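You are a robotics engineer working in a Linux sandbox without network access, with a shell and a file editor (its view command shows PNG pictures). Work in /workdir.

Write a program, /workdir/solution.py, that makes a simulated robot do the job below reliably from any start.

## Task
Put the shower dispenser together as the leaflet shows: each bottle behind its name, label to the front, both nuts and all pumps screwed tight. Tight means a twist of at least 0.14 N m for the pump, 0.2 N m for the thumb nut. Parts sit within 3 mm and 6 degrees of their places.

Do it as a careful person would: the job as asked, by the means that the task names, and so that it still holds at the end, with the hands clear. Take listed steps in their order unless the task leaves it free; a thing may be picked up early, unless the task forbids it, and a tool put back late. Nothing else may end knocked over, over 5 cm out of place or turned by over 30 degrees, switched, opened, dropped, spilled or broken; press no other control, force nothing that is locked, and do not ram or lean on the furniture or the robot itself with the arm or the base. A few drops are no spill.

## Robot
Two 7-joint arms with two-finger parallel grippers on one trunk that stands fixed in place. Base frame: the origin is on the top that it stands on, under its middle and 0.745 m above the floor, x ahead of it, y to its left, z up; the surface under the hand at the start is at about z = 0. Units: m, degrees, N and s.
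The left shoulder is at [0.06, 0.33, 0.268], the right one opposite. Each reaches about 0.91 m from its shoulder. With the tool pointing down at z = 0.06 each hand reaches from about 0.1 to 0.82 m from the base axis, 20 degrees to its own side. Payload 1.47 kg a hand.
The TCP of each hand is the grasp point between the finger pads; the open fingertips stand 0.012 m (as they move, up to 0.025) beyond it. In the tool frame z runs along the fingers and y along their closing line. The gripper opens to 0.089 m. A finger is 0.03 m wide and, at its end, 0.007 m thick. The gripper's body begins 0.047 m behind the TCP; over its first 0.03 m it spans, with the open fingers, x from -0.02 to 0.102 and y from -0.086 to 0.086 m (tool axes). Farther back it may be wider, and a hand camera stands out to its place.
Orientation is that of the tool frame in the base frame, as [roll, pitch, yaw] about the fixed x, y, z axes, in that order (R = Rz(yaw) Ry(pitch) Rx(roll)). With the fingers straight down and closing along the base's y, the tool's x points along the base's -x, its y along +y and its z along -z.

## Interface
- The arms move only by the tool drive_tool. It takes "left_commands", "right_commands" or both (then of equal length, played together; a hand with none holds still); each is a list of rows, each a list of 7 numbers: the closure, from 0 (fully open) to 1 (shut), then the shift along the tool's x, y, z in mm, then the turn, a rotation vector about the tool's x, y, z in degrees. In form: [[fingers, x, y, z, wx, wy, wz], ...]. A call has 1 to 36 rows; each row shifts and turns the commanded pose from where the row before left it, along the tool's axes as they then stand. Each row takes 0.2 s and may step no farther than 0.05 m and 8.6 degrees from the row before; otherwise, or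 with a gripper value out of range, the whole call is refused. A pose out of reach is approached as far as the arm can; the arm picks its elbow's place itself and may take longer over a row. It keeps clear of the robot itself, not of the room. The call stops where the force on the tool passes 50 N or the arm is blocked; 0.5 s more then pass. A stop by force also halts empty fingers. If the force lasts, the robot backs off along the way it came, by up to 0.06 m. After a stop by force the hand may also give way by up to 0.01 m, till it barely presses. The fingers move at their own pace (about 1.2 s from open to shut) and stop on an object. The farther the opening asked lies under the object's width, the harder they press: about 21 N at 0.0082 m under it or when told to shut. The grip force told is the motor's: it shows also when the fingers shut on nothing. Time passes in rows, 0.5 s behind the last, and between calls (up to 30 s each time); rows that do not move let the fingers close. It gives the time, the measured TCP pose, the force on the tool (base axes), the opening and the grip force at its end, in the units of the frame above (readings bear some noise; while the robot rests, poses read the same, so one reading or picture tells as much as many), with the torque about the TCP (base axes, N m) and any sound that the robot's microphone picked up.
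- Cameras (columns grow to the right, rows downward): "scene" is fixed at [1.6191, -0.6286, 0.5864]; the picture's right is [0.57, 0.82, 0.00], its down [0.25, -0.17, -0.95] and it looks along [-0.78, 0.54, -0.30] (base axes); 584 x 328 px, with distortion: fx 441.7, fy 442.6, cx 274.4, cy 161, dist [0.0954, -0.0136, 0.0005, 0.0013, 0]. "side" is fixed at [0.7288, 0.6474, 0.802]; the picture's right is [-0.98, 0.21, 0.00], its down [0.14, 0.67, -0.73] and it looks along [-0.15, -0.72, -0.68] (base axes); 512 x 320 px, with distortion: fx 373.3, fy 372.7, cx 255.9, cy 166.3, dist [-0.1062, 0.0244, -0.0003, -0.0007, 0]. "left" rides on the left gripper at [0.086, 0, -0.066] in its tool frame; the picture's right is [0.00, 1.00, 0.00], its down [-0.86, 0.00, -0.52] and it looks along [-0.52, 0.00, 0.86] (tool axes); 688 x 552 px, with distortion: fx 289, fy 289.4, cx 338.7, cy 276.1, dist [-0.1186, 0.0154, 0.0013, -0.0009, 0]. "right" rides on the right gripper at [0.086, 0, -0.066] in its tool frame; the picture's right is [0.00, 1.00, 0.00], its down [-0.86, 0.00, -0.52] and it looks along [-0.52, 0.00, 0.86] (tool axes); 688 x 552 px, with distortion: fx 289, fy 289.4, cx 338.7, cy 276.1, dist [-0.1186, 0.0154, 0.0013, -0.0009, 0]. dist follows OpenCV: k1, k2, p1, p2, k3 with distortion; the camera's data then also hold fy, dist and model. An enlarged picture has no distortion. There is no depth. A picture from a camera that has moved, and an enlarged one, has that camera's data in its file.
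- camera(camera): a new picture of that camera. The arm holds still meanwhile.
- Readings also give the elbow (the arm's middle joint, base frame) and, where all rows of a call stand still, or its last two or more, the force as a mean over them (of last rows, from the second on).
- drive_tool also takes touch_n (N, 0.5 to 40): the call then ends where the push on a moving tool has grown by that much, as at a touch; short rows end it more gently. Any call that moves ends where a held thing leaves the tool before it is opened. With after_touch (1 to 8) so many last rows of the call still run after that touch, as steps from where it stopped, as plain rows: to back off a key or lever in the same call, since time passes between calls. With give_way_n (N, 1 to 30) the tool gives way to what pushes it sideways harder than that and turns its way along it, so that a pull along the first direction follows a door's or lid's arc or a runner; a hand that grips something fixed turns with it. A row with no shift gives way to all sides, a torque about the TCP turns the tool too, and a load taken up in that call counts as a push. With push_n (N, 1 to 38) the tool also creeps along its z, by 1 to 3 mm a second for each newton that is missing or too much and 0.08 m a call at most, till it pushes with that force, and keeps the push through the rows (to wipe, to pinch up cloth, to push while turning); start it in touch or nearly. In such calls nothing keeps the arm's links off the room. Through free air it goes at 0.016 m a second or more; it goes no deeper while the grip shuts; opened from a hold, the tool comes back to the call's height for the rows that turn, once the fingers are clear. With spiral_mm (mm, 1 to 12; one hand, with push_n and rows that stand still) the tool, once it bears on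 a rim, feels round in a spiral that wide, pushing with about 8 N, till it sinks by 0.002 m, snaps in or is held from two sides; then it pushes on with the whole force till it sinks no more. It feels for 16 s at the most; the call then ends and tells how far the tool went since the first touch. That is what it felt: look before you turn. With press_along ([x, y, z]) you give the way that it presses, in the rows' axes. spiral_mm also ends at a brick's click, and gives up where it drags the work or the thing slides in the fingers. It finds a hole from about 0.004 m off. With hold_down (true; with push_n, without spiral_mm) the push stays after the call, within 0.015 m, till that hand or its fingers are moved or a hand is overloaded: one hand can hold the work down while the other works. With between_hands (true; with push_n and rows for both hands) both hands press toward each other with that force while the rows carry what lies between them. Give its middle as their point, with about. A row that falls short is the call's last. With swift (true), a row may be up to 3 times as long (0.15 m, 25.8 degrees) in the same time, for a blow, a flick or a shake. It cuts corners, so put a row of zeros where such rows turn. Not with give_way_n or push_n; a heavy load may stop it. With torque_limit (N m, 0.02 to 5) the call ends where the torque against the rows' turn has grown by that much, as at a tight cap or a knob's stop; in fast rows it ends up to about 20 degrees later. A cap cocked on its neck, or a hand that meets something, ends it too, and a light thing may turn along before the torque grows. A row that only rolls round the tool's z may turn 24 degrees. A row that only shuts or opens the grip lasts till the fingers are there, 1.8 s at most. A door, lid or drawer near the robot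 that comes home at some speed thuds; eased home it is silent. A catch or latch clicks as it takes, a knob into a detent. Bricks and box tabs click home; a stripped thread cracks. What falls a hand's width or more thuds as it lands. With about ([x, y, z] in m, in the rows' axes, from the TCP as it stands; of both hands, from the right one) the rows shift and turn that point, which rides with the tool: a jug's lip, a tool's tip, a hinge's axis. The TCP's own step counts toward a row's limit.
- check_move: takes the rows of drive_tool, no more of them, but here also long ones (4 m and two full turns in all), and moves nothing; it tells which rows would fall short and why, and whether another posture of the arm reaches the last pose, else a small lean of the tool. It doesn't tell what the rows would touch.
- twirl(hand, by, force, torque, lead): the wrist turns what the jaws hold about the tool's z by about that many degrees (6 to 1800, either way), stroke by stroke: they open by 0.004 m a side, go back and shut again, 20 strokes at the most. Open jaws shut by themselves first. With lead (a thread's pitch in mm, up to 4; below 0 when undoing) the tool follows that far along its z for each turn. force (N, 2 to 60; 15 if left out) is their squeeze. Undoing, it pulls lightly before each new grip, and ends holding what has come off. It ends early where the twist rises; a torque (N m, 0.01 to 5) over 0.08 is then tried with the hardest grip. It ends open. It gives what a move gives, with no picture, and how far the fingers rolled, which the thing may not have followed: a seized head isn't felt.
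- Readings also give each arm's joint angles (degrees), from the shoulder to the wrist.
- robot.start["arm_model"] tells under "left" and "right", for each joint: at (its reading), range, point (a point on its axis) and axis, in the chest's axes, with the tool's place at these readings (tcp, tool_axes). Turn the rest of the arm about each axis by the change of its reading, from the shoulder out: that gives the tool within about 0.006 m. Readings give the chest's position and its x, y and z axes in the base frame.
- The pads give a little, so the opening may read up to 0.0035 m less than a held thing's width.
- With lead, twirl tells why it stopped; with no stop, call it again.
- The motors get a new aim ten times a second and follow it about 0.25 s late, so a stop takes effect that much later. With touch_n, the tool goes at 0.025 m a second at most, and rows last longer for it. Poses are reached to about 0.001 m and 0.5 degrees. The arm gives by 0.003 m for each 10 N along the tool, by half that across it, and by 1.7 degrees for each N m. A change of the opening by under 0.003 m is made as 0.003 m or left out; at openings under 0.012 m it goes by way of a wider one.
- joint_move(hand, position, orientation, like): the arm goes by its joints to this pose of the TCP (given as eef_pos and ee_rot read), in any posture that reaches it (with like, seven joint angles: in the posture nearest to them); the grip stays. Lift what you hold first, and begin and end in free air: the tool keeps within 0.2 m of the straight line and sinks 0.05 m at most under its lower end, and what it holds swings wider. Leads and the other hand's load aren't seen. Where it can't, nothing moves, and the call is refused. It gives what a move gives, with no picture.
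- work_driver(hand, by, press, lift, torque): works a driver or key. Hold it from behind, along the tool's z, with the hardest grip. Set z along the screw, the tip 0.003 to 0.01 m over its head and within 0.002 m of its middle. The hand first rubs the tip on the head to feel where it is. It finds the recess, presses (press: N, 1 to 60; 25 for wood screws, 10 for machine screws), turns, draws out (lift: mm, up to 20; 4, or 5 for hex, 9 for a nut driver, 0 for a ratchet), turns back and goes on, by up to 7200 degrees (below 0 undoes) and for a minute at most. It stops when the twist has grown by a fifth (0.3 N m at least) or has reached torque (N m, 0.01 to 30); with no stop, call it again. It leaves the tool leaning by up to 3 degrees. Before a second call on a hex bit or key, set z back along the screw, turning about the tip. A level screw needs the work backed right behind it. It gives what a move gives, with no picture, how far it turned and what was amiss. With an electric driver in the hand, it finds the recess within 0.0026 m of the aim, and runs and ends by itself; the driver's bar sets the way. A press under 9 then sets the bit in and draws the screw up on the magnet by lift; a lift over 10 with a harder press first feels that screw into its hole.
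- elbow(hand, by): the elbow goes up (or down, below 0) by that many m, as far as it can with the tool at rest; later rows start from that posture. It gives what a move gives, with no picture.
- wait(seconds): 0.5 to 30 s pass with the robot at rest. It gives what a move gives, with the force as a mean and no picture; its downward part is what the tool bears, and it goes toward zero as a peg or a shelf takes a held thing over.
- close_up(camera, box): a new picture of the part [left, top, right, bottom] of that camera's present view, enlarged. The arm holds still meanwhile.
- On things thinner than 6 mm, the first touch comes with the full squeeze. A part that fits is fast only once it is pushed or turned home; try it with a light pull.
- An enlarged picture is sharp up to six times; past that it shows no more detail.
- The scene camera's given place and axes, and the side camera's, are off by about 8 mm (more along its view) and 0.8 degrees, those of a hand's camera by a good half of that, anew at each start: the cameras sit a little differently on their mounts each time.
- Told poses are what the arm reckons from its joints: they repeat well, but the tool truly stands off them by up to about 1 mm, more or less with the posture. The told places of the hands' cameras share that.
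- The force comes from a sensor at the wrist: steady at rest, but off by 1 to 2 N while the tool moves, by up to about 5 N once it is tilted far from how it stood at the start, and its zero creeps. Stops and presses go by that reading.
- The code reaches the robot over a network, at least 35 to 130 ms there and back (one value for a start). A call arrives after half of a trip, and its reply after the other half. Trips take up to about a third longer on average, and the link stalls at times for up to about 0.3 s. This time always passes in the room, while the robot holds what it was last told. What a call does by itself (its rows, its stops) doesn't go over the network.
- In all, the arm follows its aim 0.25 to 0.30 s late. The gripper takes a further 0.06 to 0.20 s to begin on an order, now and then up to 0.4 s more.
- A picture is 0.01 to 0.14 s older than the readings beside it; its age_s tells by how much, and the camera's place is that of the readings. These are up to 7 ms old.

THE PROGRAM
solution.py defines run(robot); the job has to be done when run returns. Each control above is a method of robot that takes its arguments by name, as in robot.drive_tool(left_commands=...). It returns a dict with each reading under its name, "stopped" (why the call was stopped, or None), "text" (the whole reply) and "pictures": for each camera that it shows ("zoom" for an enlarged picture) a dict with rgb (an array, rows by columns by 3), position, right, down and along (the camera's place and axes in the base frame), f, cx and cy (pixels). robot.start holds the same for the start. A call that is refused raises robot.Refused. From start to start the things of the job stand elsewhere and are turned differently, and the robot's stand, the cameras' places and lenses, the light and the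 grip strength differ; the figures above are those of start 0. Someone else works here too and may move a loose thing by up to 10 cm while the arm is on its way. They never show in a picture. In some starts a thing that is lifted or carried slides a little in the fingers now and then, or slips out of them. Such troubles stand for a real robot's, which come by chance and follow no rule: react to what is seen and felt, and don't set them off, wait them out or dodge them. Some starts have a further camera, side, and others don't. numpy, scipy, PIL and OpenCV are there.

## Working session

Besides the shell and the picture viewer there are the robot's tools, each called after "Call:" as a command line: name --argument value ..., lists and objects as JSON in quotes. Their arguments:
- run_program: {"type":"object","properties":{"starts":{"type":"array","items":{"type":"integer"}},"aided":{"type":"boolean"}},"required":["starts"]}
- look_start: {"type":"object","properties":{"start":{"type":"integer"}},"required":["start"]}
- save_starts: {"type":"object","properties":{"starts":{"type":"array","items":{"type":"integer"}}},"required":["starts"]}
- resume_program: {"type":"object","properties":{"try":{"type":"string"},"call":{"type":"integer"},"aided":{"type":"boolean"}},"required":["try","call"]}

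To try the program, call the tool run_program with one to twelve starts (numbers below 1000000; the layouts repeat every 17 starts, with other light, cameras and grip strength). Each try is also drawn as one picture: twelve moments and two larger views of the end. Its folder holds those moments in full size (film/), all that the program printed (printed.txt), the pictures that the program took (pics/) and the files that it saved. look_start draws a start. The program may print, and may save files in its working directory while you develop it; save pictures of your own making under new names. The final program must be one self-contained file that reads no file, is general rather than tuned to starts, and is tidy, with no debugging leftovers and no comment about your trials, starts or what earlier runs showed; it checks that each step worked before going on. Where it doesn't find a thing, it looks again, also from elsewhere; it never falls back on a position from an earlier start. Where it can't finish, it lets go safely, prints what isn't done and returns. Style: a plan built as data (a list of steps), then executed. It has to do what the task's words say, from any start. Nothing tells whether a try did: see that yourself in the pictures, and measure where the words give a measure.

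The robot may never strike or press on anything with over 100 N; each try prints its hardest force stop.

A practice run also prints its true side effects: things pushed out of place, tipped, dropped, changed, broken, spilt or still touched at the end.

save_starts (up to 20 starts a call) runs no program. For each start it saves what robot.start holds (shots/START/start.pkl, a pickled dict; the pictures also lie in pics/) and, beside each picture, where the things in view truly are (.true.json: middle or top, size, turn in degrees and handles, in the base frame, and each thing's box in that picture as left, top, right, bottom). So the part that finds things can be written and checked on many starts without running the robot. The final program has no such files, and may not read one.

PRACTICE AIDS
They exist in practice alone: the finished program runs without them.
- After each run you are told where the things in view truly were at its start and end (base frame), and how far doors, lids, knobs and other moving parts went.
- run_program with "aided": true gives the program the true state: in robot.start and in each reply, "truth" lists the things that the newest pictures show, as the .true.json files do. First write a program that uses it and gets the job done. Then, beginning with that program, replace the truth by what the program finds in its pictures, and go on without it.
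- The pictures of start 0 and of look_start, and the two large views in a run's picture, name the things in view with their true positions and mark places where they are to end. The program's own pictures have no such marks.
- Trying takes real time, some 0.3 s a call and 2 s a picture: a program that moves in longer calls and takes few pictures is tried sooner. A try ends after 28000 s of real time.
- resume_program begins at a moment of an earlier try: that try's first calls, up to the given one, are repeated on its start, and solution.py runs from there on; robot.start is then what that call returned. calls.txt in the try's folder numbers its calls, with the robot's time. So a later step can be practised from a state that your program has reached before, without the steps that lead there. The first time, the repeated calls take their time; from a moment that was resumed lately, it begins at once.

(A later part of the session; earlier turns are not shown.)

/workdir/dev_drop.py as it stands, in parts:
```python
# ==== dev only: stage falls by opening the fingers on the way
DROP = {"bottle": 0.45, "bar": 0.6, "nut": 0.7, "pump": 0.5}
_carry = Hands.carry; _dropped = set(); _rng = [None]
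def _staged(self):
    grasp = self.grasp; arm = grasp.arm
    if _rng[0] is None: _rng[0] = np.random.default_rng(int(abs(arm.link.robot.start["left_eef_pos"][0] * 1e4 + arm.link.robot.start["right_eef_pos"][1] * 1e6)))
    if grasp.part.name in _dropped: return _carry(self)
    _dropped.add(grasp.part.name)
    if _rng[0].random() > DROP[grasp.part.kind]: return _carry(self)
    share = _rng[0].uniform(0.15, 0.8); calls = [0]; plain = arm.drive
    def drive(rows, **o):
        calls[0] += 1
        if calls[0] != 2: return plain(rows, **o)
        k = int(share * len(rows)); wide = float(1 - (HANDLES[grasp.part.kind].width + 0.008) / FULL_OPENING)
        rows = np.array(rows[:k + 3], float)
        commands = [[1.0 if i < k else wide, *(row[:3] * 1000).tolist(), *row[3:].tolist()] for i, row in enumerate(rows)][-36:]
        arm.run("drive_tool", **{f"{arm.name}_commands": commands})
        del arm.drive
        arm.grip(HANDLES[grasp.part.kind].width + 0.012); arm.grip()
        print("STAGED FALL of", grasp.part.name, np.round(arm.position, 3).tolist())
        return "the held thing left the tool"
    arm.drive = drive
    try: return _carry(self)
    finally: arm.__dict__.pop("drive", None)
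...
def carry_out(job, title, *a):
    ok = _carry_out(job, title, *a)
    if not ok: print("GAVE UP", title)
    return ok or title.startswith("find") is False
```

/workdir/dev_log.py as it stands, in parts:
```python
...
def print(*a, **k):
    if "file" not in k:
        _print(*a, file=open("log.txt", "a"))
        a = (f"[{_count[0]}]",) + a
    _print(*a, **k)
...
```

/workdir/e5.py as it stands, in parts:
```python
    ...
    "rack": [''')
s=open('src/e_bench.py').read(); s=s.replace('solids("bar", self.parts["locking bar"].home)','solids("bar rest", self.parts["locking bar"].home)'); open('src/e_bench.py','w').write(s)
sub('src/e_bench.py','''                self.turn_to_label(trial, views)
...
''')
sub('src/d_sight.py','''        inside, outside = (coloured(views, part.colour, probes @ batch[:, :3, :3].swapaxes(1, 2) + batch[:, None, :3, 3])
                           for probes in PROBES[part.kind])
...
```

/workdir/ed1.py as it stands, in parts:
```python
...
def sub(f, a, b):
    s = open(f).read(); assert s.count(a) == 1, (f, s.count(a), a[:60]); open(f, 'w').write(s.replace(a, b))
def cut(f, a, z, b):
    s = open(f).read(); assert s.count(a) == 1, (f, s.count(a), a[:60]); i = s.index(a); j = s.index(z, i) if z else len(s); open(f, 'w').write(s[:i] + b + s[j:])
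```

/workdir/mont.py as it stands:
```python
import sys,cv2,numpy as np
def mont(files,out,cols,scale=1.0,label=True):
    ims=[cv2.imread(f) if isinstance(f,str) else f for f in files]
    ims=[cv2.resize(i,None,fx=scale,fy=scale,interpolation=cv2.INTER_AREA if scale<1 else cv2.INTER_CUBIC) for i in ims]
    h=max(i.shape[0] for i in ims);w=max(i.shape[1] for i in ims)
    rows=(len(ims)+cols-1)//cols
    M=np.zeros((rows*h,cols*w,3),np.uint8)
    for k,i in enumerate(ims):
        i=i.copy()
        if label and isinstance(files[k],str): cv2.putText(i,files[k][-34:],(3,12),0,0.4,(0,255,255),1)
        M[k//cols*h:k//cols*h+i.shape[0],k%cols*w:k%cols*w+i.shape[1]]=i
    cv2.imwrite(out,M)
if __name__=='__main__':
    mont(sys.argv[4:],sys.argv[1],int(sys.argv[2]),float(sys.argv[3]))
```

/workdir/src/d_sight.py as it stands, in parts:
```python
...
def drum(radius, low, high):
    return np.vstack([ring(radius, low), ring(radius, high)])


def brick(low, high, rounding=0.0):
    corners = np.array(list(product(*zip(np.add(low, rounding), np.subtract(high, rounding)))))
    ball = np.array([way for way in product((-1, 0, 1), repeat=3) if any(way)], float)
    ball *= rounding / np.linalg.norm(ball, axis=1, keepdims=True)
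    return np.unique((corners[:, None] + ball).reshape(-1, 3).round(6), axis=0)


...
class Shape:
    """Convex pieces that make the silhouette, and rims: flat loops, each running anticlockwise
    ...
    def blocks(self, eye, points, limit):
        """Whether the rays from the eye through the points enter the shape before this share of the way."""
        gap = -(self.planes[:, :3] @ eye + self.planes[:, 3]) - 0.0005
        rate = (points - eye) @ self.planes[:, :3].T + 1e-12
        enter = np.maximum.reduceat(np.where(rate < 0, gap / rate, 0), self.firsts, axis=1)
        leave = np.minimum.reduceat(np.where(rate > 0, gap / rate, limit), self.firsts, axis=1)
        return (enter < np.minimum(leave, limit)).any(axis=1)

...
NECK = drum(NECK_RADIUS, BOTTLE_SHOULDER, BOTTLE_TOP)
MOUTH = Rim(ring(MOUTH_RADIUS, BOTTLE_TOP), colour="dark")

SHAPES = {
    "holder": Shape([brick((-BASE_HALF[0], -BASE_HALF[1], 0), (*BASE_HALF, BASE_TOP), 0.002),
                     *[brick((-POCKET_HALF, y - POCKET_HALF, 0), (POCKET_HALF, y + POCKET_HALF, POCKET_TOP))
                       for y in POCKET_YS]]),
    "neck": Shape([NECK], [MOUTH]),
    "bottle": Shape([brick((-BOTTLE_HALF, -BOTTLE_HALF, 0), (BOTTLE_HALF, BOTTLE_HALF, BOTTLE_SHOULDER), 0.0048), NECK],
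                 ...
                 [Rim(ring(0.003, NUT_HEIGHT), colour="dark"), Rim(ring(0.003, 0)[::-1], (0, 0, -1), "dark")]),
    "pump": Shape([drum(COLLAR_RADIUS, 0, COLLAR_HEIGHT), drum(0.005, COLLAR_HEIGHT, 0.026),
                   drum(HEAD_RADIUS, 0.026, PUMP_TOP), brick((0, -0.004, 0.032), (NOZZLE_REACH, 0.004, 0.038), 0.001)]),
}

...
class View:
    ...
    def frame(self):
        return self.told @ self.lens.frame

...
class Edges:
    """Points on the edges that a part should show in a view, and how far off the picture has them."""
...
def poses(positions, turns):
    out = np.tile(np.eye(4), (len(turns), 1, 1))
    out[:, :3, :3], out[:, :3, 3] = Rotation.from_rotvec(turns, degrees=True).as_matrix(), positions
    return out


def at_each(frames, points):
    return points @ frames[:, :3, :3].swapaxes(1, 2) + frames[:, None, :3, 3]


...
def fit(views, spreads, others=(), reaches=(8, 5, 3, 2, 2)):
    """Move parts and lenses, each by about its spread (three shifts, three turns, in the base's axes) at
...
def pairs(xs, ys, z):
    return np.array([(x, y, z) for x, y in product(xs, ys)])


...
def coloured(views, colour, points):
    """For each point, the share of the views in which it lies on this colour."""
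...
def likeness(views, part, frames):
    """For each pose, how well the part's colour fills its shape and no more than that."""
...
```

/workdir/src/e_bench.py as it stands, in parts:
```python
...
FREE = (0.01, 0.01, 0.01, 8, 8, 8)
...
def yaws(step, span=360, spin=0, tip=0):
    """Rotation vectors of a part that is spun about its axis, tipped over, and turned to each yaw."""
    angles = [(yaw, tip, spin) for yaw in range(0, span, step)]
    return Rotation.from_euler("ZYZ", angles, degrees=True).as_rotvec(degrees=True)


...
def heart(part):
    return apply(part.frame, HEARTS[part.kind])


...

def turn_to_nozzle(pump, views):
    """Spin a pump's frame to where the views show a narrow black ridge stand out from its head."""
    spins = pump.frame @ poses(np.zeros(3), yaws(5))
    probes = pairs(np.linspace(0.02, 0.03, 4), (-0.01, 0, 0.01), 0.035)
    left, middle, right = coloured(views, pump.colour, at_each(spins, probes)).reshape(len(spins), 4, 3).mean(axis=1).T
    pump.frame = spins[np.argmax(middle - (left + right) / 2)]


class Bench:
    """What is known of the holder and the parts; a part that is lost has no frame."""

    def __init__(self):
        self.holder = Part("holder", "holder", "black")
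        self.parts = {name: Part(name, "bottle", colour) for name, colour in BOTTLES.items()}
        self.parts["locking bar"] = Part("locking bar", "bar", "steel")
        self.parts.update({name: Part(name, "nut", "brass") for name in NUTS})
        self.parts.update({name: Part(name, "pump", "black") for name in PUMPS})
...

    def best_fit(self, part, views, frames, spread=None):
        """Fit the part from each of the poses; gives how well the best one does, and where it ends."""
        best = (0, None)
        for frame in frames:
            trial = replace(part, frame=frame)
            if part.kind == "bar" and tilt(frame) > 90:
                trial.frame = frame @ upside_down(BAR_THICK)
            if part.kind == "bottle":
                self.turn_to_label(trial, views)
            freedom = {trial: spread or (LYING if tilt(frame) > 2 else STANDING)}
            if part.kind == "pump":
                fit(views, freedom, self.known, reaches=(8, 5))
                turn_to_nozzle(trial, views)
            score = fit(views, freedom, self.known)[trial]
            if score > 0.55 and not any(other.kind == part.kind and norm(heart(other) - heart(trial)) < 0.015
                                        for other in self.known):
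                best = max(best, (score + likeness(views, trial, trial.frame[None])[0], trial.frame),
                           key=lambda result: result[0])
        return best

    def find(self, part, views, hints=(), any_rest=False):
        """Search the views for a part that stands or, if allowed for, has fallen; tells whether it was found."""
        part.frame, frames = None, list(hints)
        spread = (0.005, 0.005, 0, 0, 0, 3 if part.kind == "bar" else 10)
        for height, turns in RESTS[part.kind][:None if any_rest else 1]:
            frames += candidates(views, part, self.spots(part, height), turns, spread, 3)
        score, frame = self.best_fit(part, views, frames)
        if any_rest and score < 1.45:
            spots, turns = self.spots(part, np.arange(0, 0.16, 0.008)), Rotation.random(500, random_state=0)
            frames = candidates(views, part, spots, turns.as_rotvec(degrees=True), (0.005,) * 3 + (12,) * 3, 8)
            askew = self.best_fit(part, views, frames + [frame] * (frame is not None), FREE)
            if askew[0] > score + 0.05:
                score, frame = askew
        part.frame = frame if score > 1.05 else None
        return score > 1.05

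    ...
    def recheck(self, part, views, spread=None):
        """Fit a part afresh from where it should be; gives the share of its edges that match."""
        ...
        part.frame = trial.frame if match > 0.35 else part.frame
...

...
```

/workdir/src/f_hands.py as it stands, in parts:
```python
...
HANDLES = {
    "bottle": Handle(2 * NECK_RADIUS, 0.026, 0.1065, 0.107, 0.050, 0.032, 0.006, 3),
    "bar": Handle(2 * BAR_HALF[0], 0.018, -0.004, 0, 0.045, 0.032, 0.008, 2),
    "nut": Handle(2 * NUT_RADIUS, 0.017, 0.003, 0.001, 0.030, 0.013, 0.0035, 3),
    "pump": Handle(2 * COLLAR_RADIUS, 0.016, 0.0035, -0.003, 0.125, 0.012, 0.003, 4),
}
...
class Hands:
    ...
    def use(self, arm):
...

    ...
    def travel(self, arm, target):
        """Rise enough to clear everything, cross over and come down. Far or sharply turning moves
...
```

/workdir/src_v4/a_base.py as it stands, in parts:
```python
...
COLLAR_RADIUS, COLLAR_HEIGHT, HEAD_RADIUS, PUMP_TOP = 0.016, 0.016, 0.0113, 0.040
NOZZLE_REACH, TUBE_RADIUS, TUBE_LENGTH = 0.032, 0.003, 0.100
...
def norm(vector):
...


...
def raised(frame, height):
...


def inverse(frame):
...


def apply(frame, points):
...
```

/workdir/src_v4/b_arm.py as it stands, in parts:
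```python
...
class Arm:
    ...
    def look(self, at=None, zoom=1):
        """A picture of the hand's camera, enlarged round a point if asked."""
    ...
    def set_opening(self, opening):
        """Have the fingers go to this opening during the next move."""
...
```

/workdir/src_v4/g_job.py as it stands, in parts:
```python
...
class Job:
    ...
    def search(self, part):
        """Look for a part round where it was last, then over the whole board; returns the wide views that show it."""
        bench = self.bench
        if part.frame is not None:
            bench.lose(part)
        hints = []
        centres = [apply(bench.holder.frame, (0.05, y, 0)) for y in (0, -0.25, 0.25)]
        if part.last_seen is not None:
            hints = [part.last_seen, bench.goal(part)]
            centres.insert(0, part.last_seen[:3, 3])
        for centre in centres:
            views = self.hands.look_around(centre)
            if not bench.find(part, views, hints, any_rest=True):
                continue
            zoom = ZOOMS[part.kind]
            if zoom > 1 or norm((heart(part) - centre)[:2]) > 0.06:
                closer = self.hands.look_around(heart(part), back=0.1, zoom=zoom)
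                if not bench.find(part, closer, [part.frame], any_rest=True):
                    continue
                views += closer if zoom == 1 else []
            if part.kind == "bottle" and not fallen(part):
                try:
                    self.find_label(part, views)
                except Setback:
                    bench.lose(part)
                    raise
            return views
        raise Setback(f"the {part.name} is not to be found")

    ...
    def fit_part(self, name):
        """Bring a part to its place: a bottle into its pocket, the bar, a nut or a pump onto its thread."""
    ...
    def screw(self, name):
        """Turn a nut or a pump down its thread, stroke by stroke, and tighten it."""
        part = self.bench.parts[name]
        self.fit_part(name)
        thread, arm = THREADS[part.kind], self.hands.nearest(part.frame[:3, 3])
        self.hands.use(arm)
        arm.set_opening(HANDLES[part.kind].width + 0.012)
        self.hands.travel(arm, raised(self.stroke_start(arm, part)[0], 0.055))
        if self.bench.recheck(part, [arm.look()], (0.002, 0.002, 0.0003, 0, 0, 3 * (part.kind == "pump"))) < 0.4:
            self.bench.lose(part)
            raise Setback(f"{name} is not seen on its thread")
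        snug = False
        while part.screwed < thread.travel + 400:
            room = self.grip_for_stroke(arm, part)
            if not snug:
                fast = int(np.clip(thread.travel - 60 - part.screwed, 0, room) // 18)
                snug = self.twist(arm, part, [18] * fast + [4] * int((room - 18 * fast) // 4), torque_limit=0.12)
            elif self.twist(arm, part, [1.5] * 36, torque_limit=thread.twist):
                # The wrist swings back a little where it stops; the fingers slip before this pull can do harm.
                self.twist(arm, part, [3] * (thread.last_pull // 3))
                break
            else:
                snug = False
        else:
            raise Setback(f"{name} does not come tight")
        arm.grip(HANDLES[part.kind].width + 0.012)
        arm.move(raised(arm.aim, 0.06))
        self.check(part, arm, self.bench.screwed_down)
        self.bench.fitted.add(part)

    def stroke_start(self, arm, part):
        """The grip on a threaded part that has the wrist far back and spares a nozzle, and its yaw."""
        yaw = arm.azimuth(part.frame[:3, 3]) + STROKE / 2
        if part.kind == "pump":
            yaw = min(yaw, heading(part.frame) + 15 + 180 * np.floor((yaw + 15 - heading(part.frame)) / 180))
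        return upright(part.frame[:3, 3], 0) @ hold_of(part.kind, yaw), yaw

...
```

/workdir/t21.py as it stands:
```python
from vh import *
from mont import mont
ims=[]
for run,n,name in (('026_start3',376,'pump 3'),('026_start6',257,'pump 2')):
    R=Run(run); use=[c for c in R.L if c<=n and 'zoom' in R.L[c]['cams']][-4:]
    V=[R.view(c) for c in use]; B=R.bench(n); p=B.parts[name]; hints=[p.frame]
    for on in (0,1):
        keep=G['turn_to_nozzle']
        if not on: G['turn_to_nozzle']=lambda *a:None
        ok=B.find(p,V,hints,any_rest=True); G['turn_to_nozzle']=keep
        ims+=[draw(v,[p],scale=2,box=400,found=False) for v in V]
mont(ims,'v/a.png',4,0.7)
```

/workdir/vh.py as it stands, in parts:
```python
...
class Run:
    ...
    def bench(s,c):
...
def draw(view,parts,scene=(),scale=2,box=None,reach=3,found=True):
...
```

View /workdir/v/a.png

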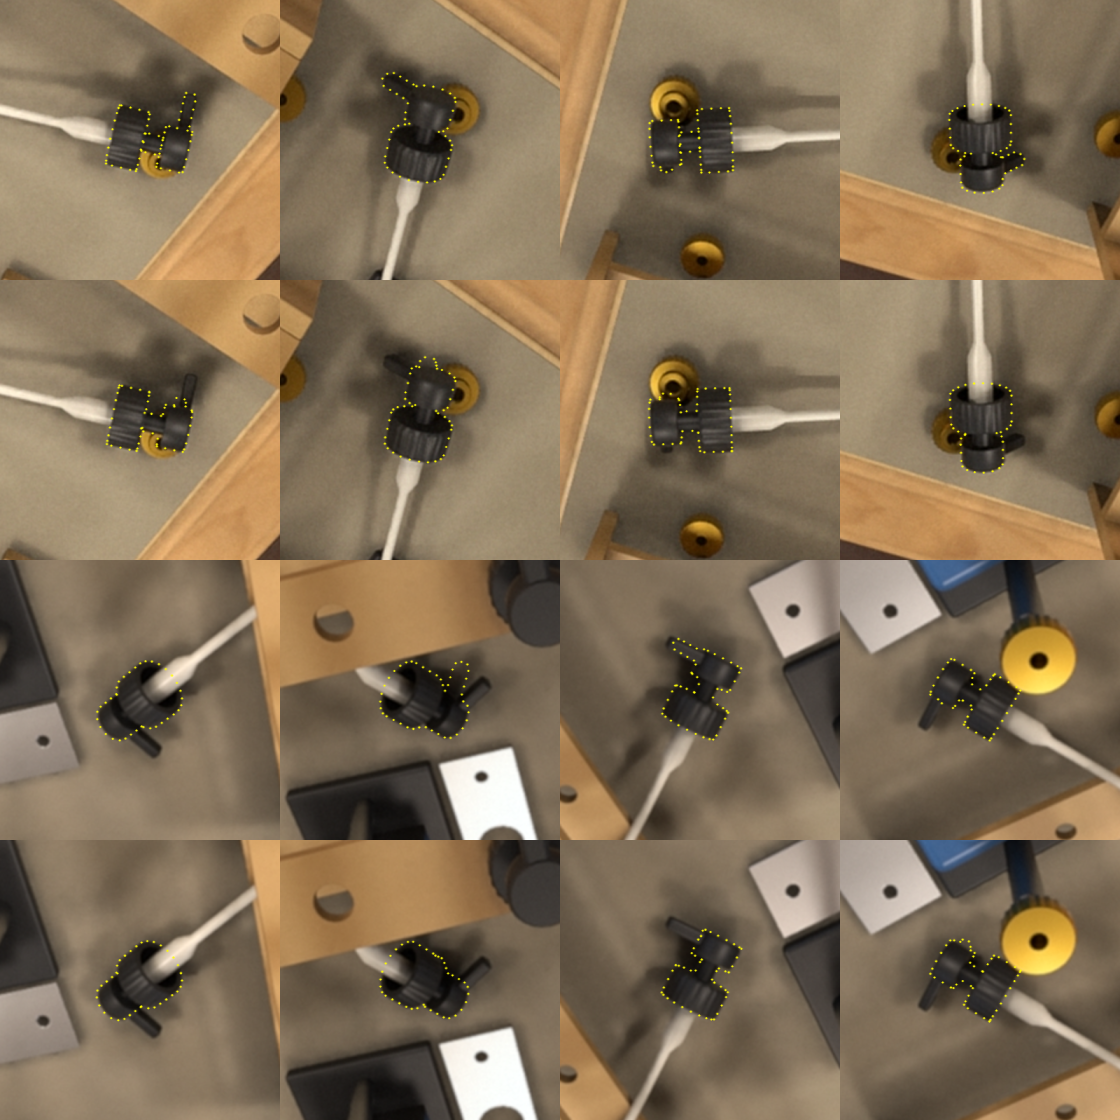

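```bash
cd /workdir && cat > e6.py <<'E'
from ed1 import *
cut('src/e_bench.py','def turn_to_nozzle','class Bench:','''def turn_to_nozzle(pump, views):
    """Spin a pump's frame to where the views show something narrow and black stand out from its body."""
    spins, shown = poses(np.zeros(3), yaws(5)), 0
    probes = at_each(spins, pairs(np.linspace(0.018, 0.03, 4), (-0.01, 0, 0.01), 0.035)).reshape(-1, 3)
    for view in views:
        beside = ~PUMP_BODY.blocks(apply(inverse(pump.frame), view.frame[:3, 3]), probes, 9)
        shown += beside * (coloured([view], pump.colour, apply(pump.frame, probes)) - 0.2)
    pump.frame = pump.frame @ spins[np.argmax(shown.reshape(len(spins), -1, 3).sum(axis=1) @ (-0.3, 1, -0.3))]


''')
sub('src/d_sight.py','''    "pump": Shape([drum(COLLAR_RADIUS, 0, COLLAR_HEIGHT), drum(0.005, COLLAR_HEIGHT, 0.026),
                   drum(HEAD_RADIUS, 0.026, PUMP_TOP), brick((0, -0.004, 0.032), (NOZZLE_REACH, 0.004, 0.038), 0.001)]),
''','''    "pump": Shape([*PUMP_BODY.pieces, brick((0, -0.004, 0.032), (NOZZLE_REACH, 0.004, 0.038), 0.001)]),
''')
sub('src/d_sight.py','''colour="dark")

SHAPES''','''colour="dark")
PUMP_BODY = Shape([drum(COLLAR_RADIUS, 0, COLLAR_HEIGHT), drum(0.005, COLLAR_HEIGHT, 0.026),
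                   drum(HEAD_RADIUS, 0.026, PUMP_TOP)])

SHAPES''')
E
python3 e6.py && ./build.sh && (OMP_NUM_THREADS=1 python3 t19.py $(ls runs | grep -E "^02[5-7]") > v/n1.txt &  OMP_NUM_THREADS=1 python3 t21.py; OMP_NUM_THREADS=1 timeout 450 python3 t20.py 026_start0 026_start3 026_start6 026_start8; wait; cat v/n1.txt)
```

```text
1757 solution.py
026_start0 269 wide 0.82 0.81 [ 0.3  0.4 -0.1 -0.5 -0.1 -4.1] 90
026_start0 282 zoom 0.74 0.75 [-0.1 -0.2 -0.  -1.2  0.3 -3. ] 90
026_start3 336 wide 0.65 0.55 [ 0.8 -0.9 -0.2  0.4  1.1 16.8] 86
026_start3 349 zoom 0 0 None None
026_start3 360 wide 0.72 0.67 [-0.  -0.1 -0.1  0.4  0.5  7.7] 85
026_start3 376 zoom 0.57 0 None None
026_start6 245 wide 0.67 0.74 [ 0.9 -0.2  0.1 -3.7 -5.1 37.6] 103
026_start6 257 zoom 0.58 0.61 [-0.  -0.1 -0.1  0.4  0.2 59.4] 108
026_start6 277 wide 0.84 0.84 [-0.  -0.   0.  -0.2 -0.  -0.4] 10
026_start6 289 zoom 0.8 0.8 [ 0.  -0.1  0.  -0.3  0.1 -0.4] 11
026_start6 302 wide 0.87 0.87 [-0.  -0.   0.  -0.1 -0.  -0.3] 11
026_start6 314 zoom 0.81 0.8 [ 0.  -0.1 -0.1 -0.3 -0.1 -0.4] 11
026_start6 348 wide 0.88 0.89 [-0.   0.  -0.   0.2  0.1  0.4] 12
026_start6 360 zoom 0.76 0.77 [-0.   0.1 -0.   0.4  0.   0.5] 12
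026_start6 397 wide 0.55 0.58 [-0.2 -0.3  0.  -2.1  2.1 -4.6] 14
026_start6 409 zoom 0.79 0.78 [-0.   0.   0.1  0.2  0.3  0.2] 1
026_start8 206 wide 0.77 0.77 [ 0.2  0.1  0.  -0.4 -0.5 -4.2] 90
026_start8 219 zoom 0.67 0.68 [ 0.1  0.1  0.1 -0.6 -0.  -4.4] 89
026_start8 241 wide 0 0 None None
026_start8 257 zoom 0 0 None None
025_start21 [90, 90, 90, 90, 90, 90]
025_start22 [91, 88, 90, 90, 90, 90]
025_start23 [-86, 89, 89, 90, None, None]
025_start26 [-100, 90, -114, 90, 90, 90]
025_start27 [90, 89, 91, 90, 91, 90]
025_start28 [90, -113, 90, 90, 90, 90]
025_start29 [89, 90, 89, 90, 91, 90]
025_start30 [90, -105, 90, 90, 90, 90]
025_start31 [90, 90, 90, 90, 90, 90]
026_start0 [91, 90, 90, 90, 90, 90]
026_start10 [90, 90, 90, 90, 91, 90]
026_start3 [90, 90, 90, 90, 90, 90]
026_start6 [-103, 89, 89, 90, 90, 90]
026_start8 [90, 89, 89, 91, 91, 90]
027_start15 [-96, 89, 91, 90, 90, 91]
027_start33 [90, 91, 90, 90, 90, 90]
027_start34 [90, 90, 91, 90, 90, 90]
027_start35 [91, 90, 87, 90, 90, 91]
027_start36 [91, 90, 88, 91, 90, 90]
027_start37 [90, 90, 90, 90, 91, 90]
027_start40 [-110, 89, 90, 90, 90, 90]
027_start46 [90, 90, 89, 91, 90, 90]Traceback (most recent call last):
  File "/workdir/t21.py", line 11, in <module>
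    ims+=[draw(v,[p],scale=2,box=400,found=False) for v in V]
          ~~~~^^^^^^^^^^^^^^^^^^^^^^^^^^^^^^^^^^^
  File "/workdir/vh.py", line 34, in draw
    e=Edges(view,p,scene,reach); allp+=[view.pixels(apply(p.frame,[HEARTS.get(p.kind,(0,0,0))]))[0]]
  File "/workdir/src/d_sight.py", line 230, in __init__
    seen_from = inverse(view.frame) @ part.frame
                ~~~~~~~~~~~~~~~~~~~~^~~~~~~~~~~~
ValueError: matmul: Input operand 1 does not have enough dimensions (has 0, gufunc core with signature (n?,k),(k,m?)->(n?,m?) requires 1)
```

View /workdir/v/a.png

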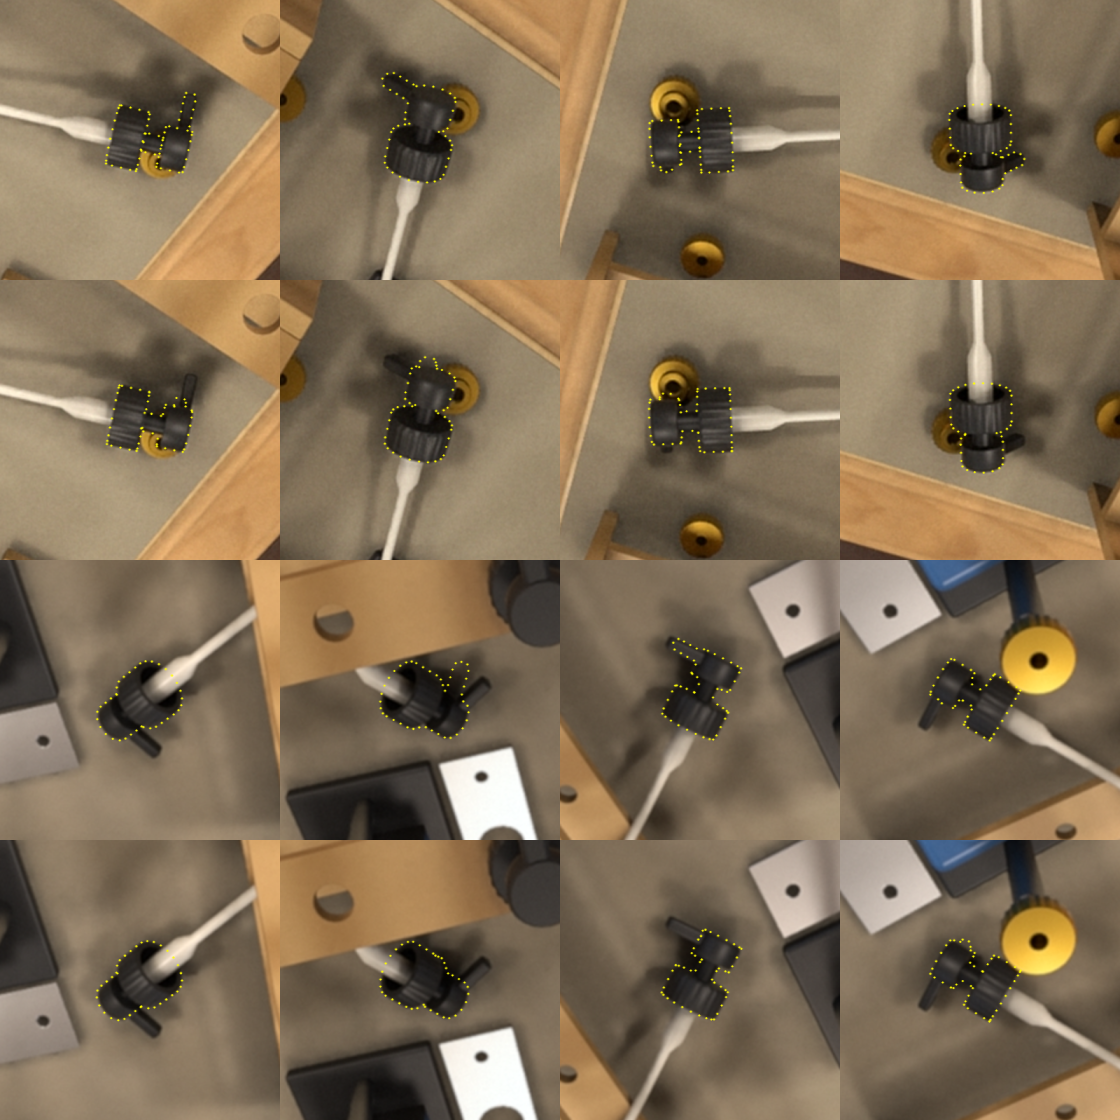

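```bash
cd /workdir && cat > t22.py <<'E'
from vh import *
from mont import mont
ims=[]
for run,n,name in (('026_start3',376,'pump 3'),('026_start3',349,'pump 3'),('026_start6',257,'pump 2'),('026_start8',257,'pump 1')):
    R=Run(run); use=[c for c in R.L if c<=n and 'zoom' in R.L[c]['cams']][-4:]
    V=[R.view(c) for c in use]; B=R.bench(max(c for c in R.L if c<=n)); p=B.parts[name]
    if p.frame is None: print('no hint',run,n); continue
    f=p.frame; p.frame=None; t=replace(p,frame=f)
    fit(V,{t:FREE},B.known,reaches=(8,5)); turn_to_nozzle(t,V); m=fit(V,{t:FREE},B.known)[t]
    E=[Edges(v,t,B.known,2) for v in V]; w=np.concatenate([e.weight for e in E]); ms=np.concatenate([e.miss for e in E])
    print(run,n,round(m,2),round(likeness(V,t,t.frame[None])[0],2),'weight',round(w.mean(),2),'within',round((abs(ms)<1.3).mean(),2),'median miss',round(np.median(ms),2))
    ims+=[draw(v,[t],scale=2,box=400) for v in V]
mont(ims,'v/a.png',4,0.7)
E
python3 t22.py
```

```text
026_start3 376 0.54 0.6 weight 0.65 within 0.79 median miss -0.32
026_start3 349 0.48 0.59 weight 0.57 within 0.73 median miss -0.22
026_start6 257 0.61 0.63 weight 0.7 within 0.78 median miss -0.38
026_start8 257 0.75 0.66 weight 0.84 within 0.86 median miss -0.25
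```

View /workdir/v/a.png

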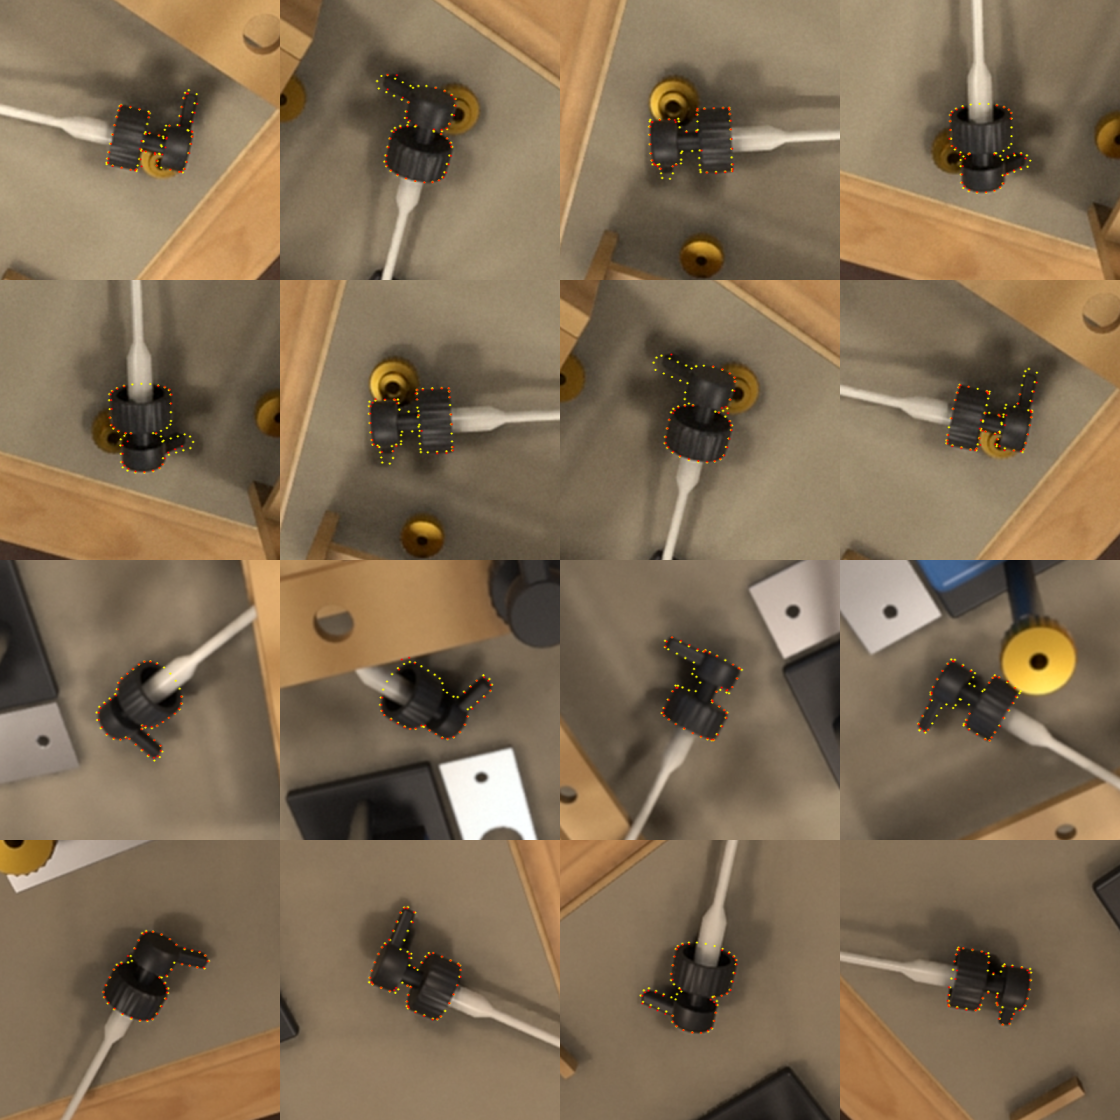

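```bash
cd /workdir && cat > e7.py <<'E'
from ed1 import *
sub('src/e_bench.py','''            if score > 0.55 and not any(other.kind == part.kind and norm(heart(other) - heart(trial)) < 0.015
                                        for other in self.known):''','''            if score > sure - 0.5 and not any(other.kind == part.kind and norm(heart(other) - heart(trial)) < 0.015
                                              for other in self.known):''')
sub('src/e_bench.py','def best_fit(self, part, views, frames, spread=None):','def best_fit(self, part, views, frames, sure, spread=None):')
sub('src/e_bench.py','def find(self, part, views, hints=(), any_rest=False):','def find(self, part, views, hints=(), any_rest=False, sure=1.05):')
sub('src/e_bench.py','''        part.frame, frames = None, list(hints)
''','''        part.frame, frames = None, list(hints)
        if not views:
            return False
''')
sub('src/e_bench.py','score, frame = self.best_fit(part, views, frames)','score, frame = self.best_fit(part, views, frames, sure)')
sub('src/e_bench.py','(frame is not None), FREE)','(frame is not None), sure, FREE)')
sub('src/e_bench.py','''        part.frame = frame if score > 1.05 else None
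        return score > 1.05''','''        part.frame = frame if score > sure else None
        return score > sure''')
sub('src/g_job.py','[part.frame], any_rest=True):','[part.frame], any_rest=True, sure=0.95):')
cut('src/g_job.py','        self.hands.use(arm)\n        arm.set_opening(HANDLES','        snug = False\n        while','''        self.hover(arm, part)
        if self.bench.recheck(part, [arm.look()], (0.002, 0.002, 0.0003, 0, 0, 3 * (part.kind == "pump"))) < 0.4:
            self.search(part)
            self.fit_part(name)
            self.hover(arm, part)
''')
sub('src/g_job.py','''    def stroke_start(''','''    def hover(self, arm, part):
        self.hands.use(arm)
        arm.set_opening(HANDLES[part.kind].width + 0.012)
        self.hands.travel(arm, raised(self.stroke_start(arm, part)[0], 0.055))

    def stroke_start(''')
sub('dev_drop.py','share = _rng[0].uniform(0.15, 0.8)','row = int(_rng[0].integers(2, 10))')
sub('dev_drop.py','k = int(share * len(rows))','k = min(row, max(0, len(rows) - 3))')
sub('dev_drop.py','''[[1.0 if i < k else wide, *(row[:3] * 1000).tolist(), *row[3:].tolist()] for i, row in enumerate(rows)]''','''[[1.0 if i < k else wide, *(r[:3] * 1000).tolist(), *r[3:].tolist()] for i, r in enumerate(rows)]''')
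sub('dev_drop.py','''"bottle": 0.45, "bar": 0.6, "nut": 0.7, "pump": 0.5''','''"bottle": 0.3, "bar": 0.4, "nut": 0.5, "pump": 0.5''')
sub('dev_drop.py','''    return ok or title.startswith("find") is False''','''    return ok or not title.startswith(("find", "stand", "lay"))''')
E
python3 e7.py && sed -i 's/^PLAN = .*/PLAN = [s for s in PLAN if s[1] not in (Job.screw, Job.inspect)]/' dev_noscrew.py && ./build.sh dev_noscrew.py dev_drop.py dev_log.py
```

```text
1879 solution.py
```

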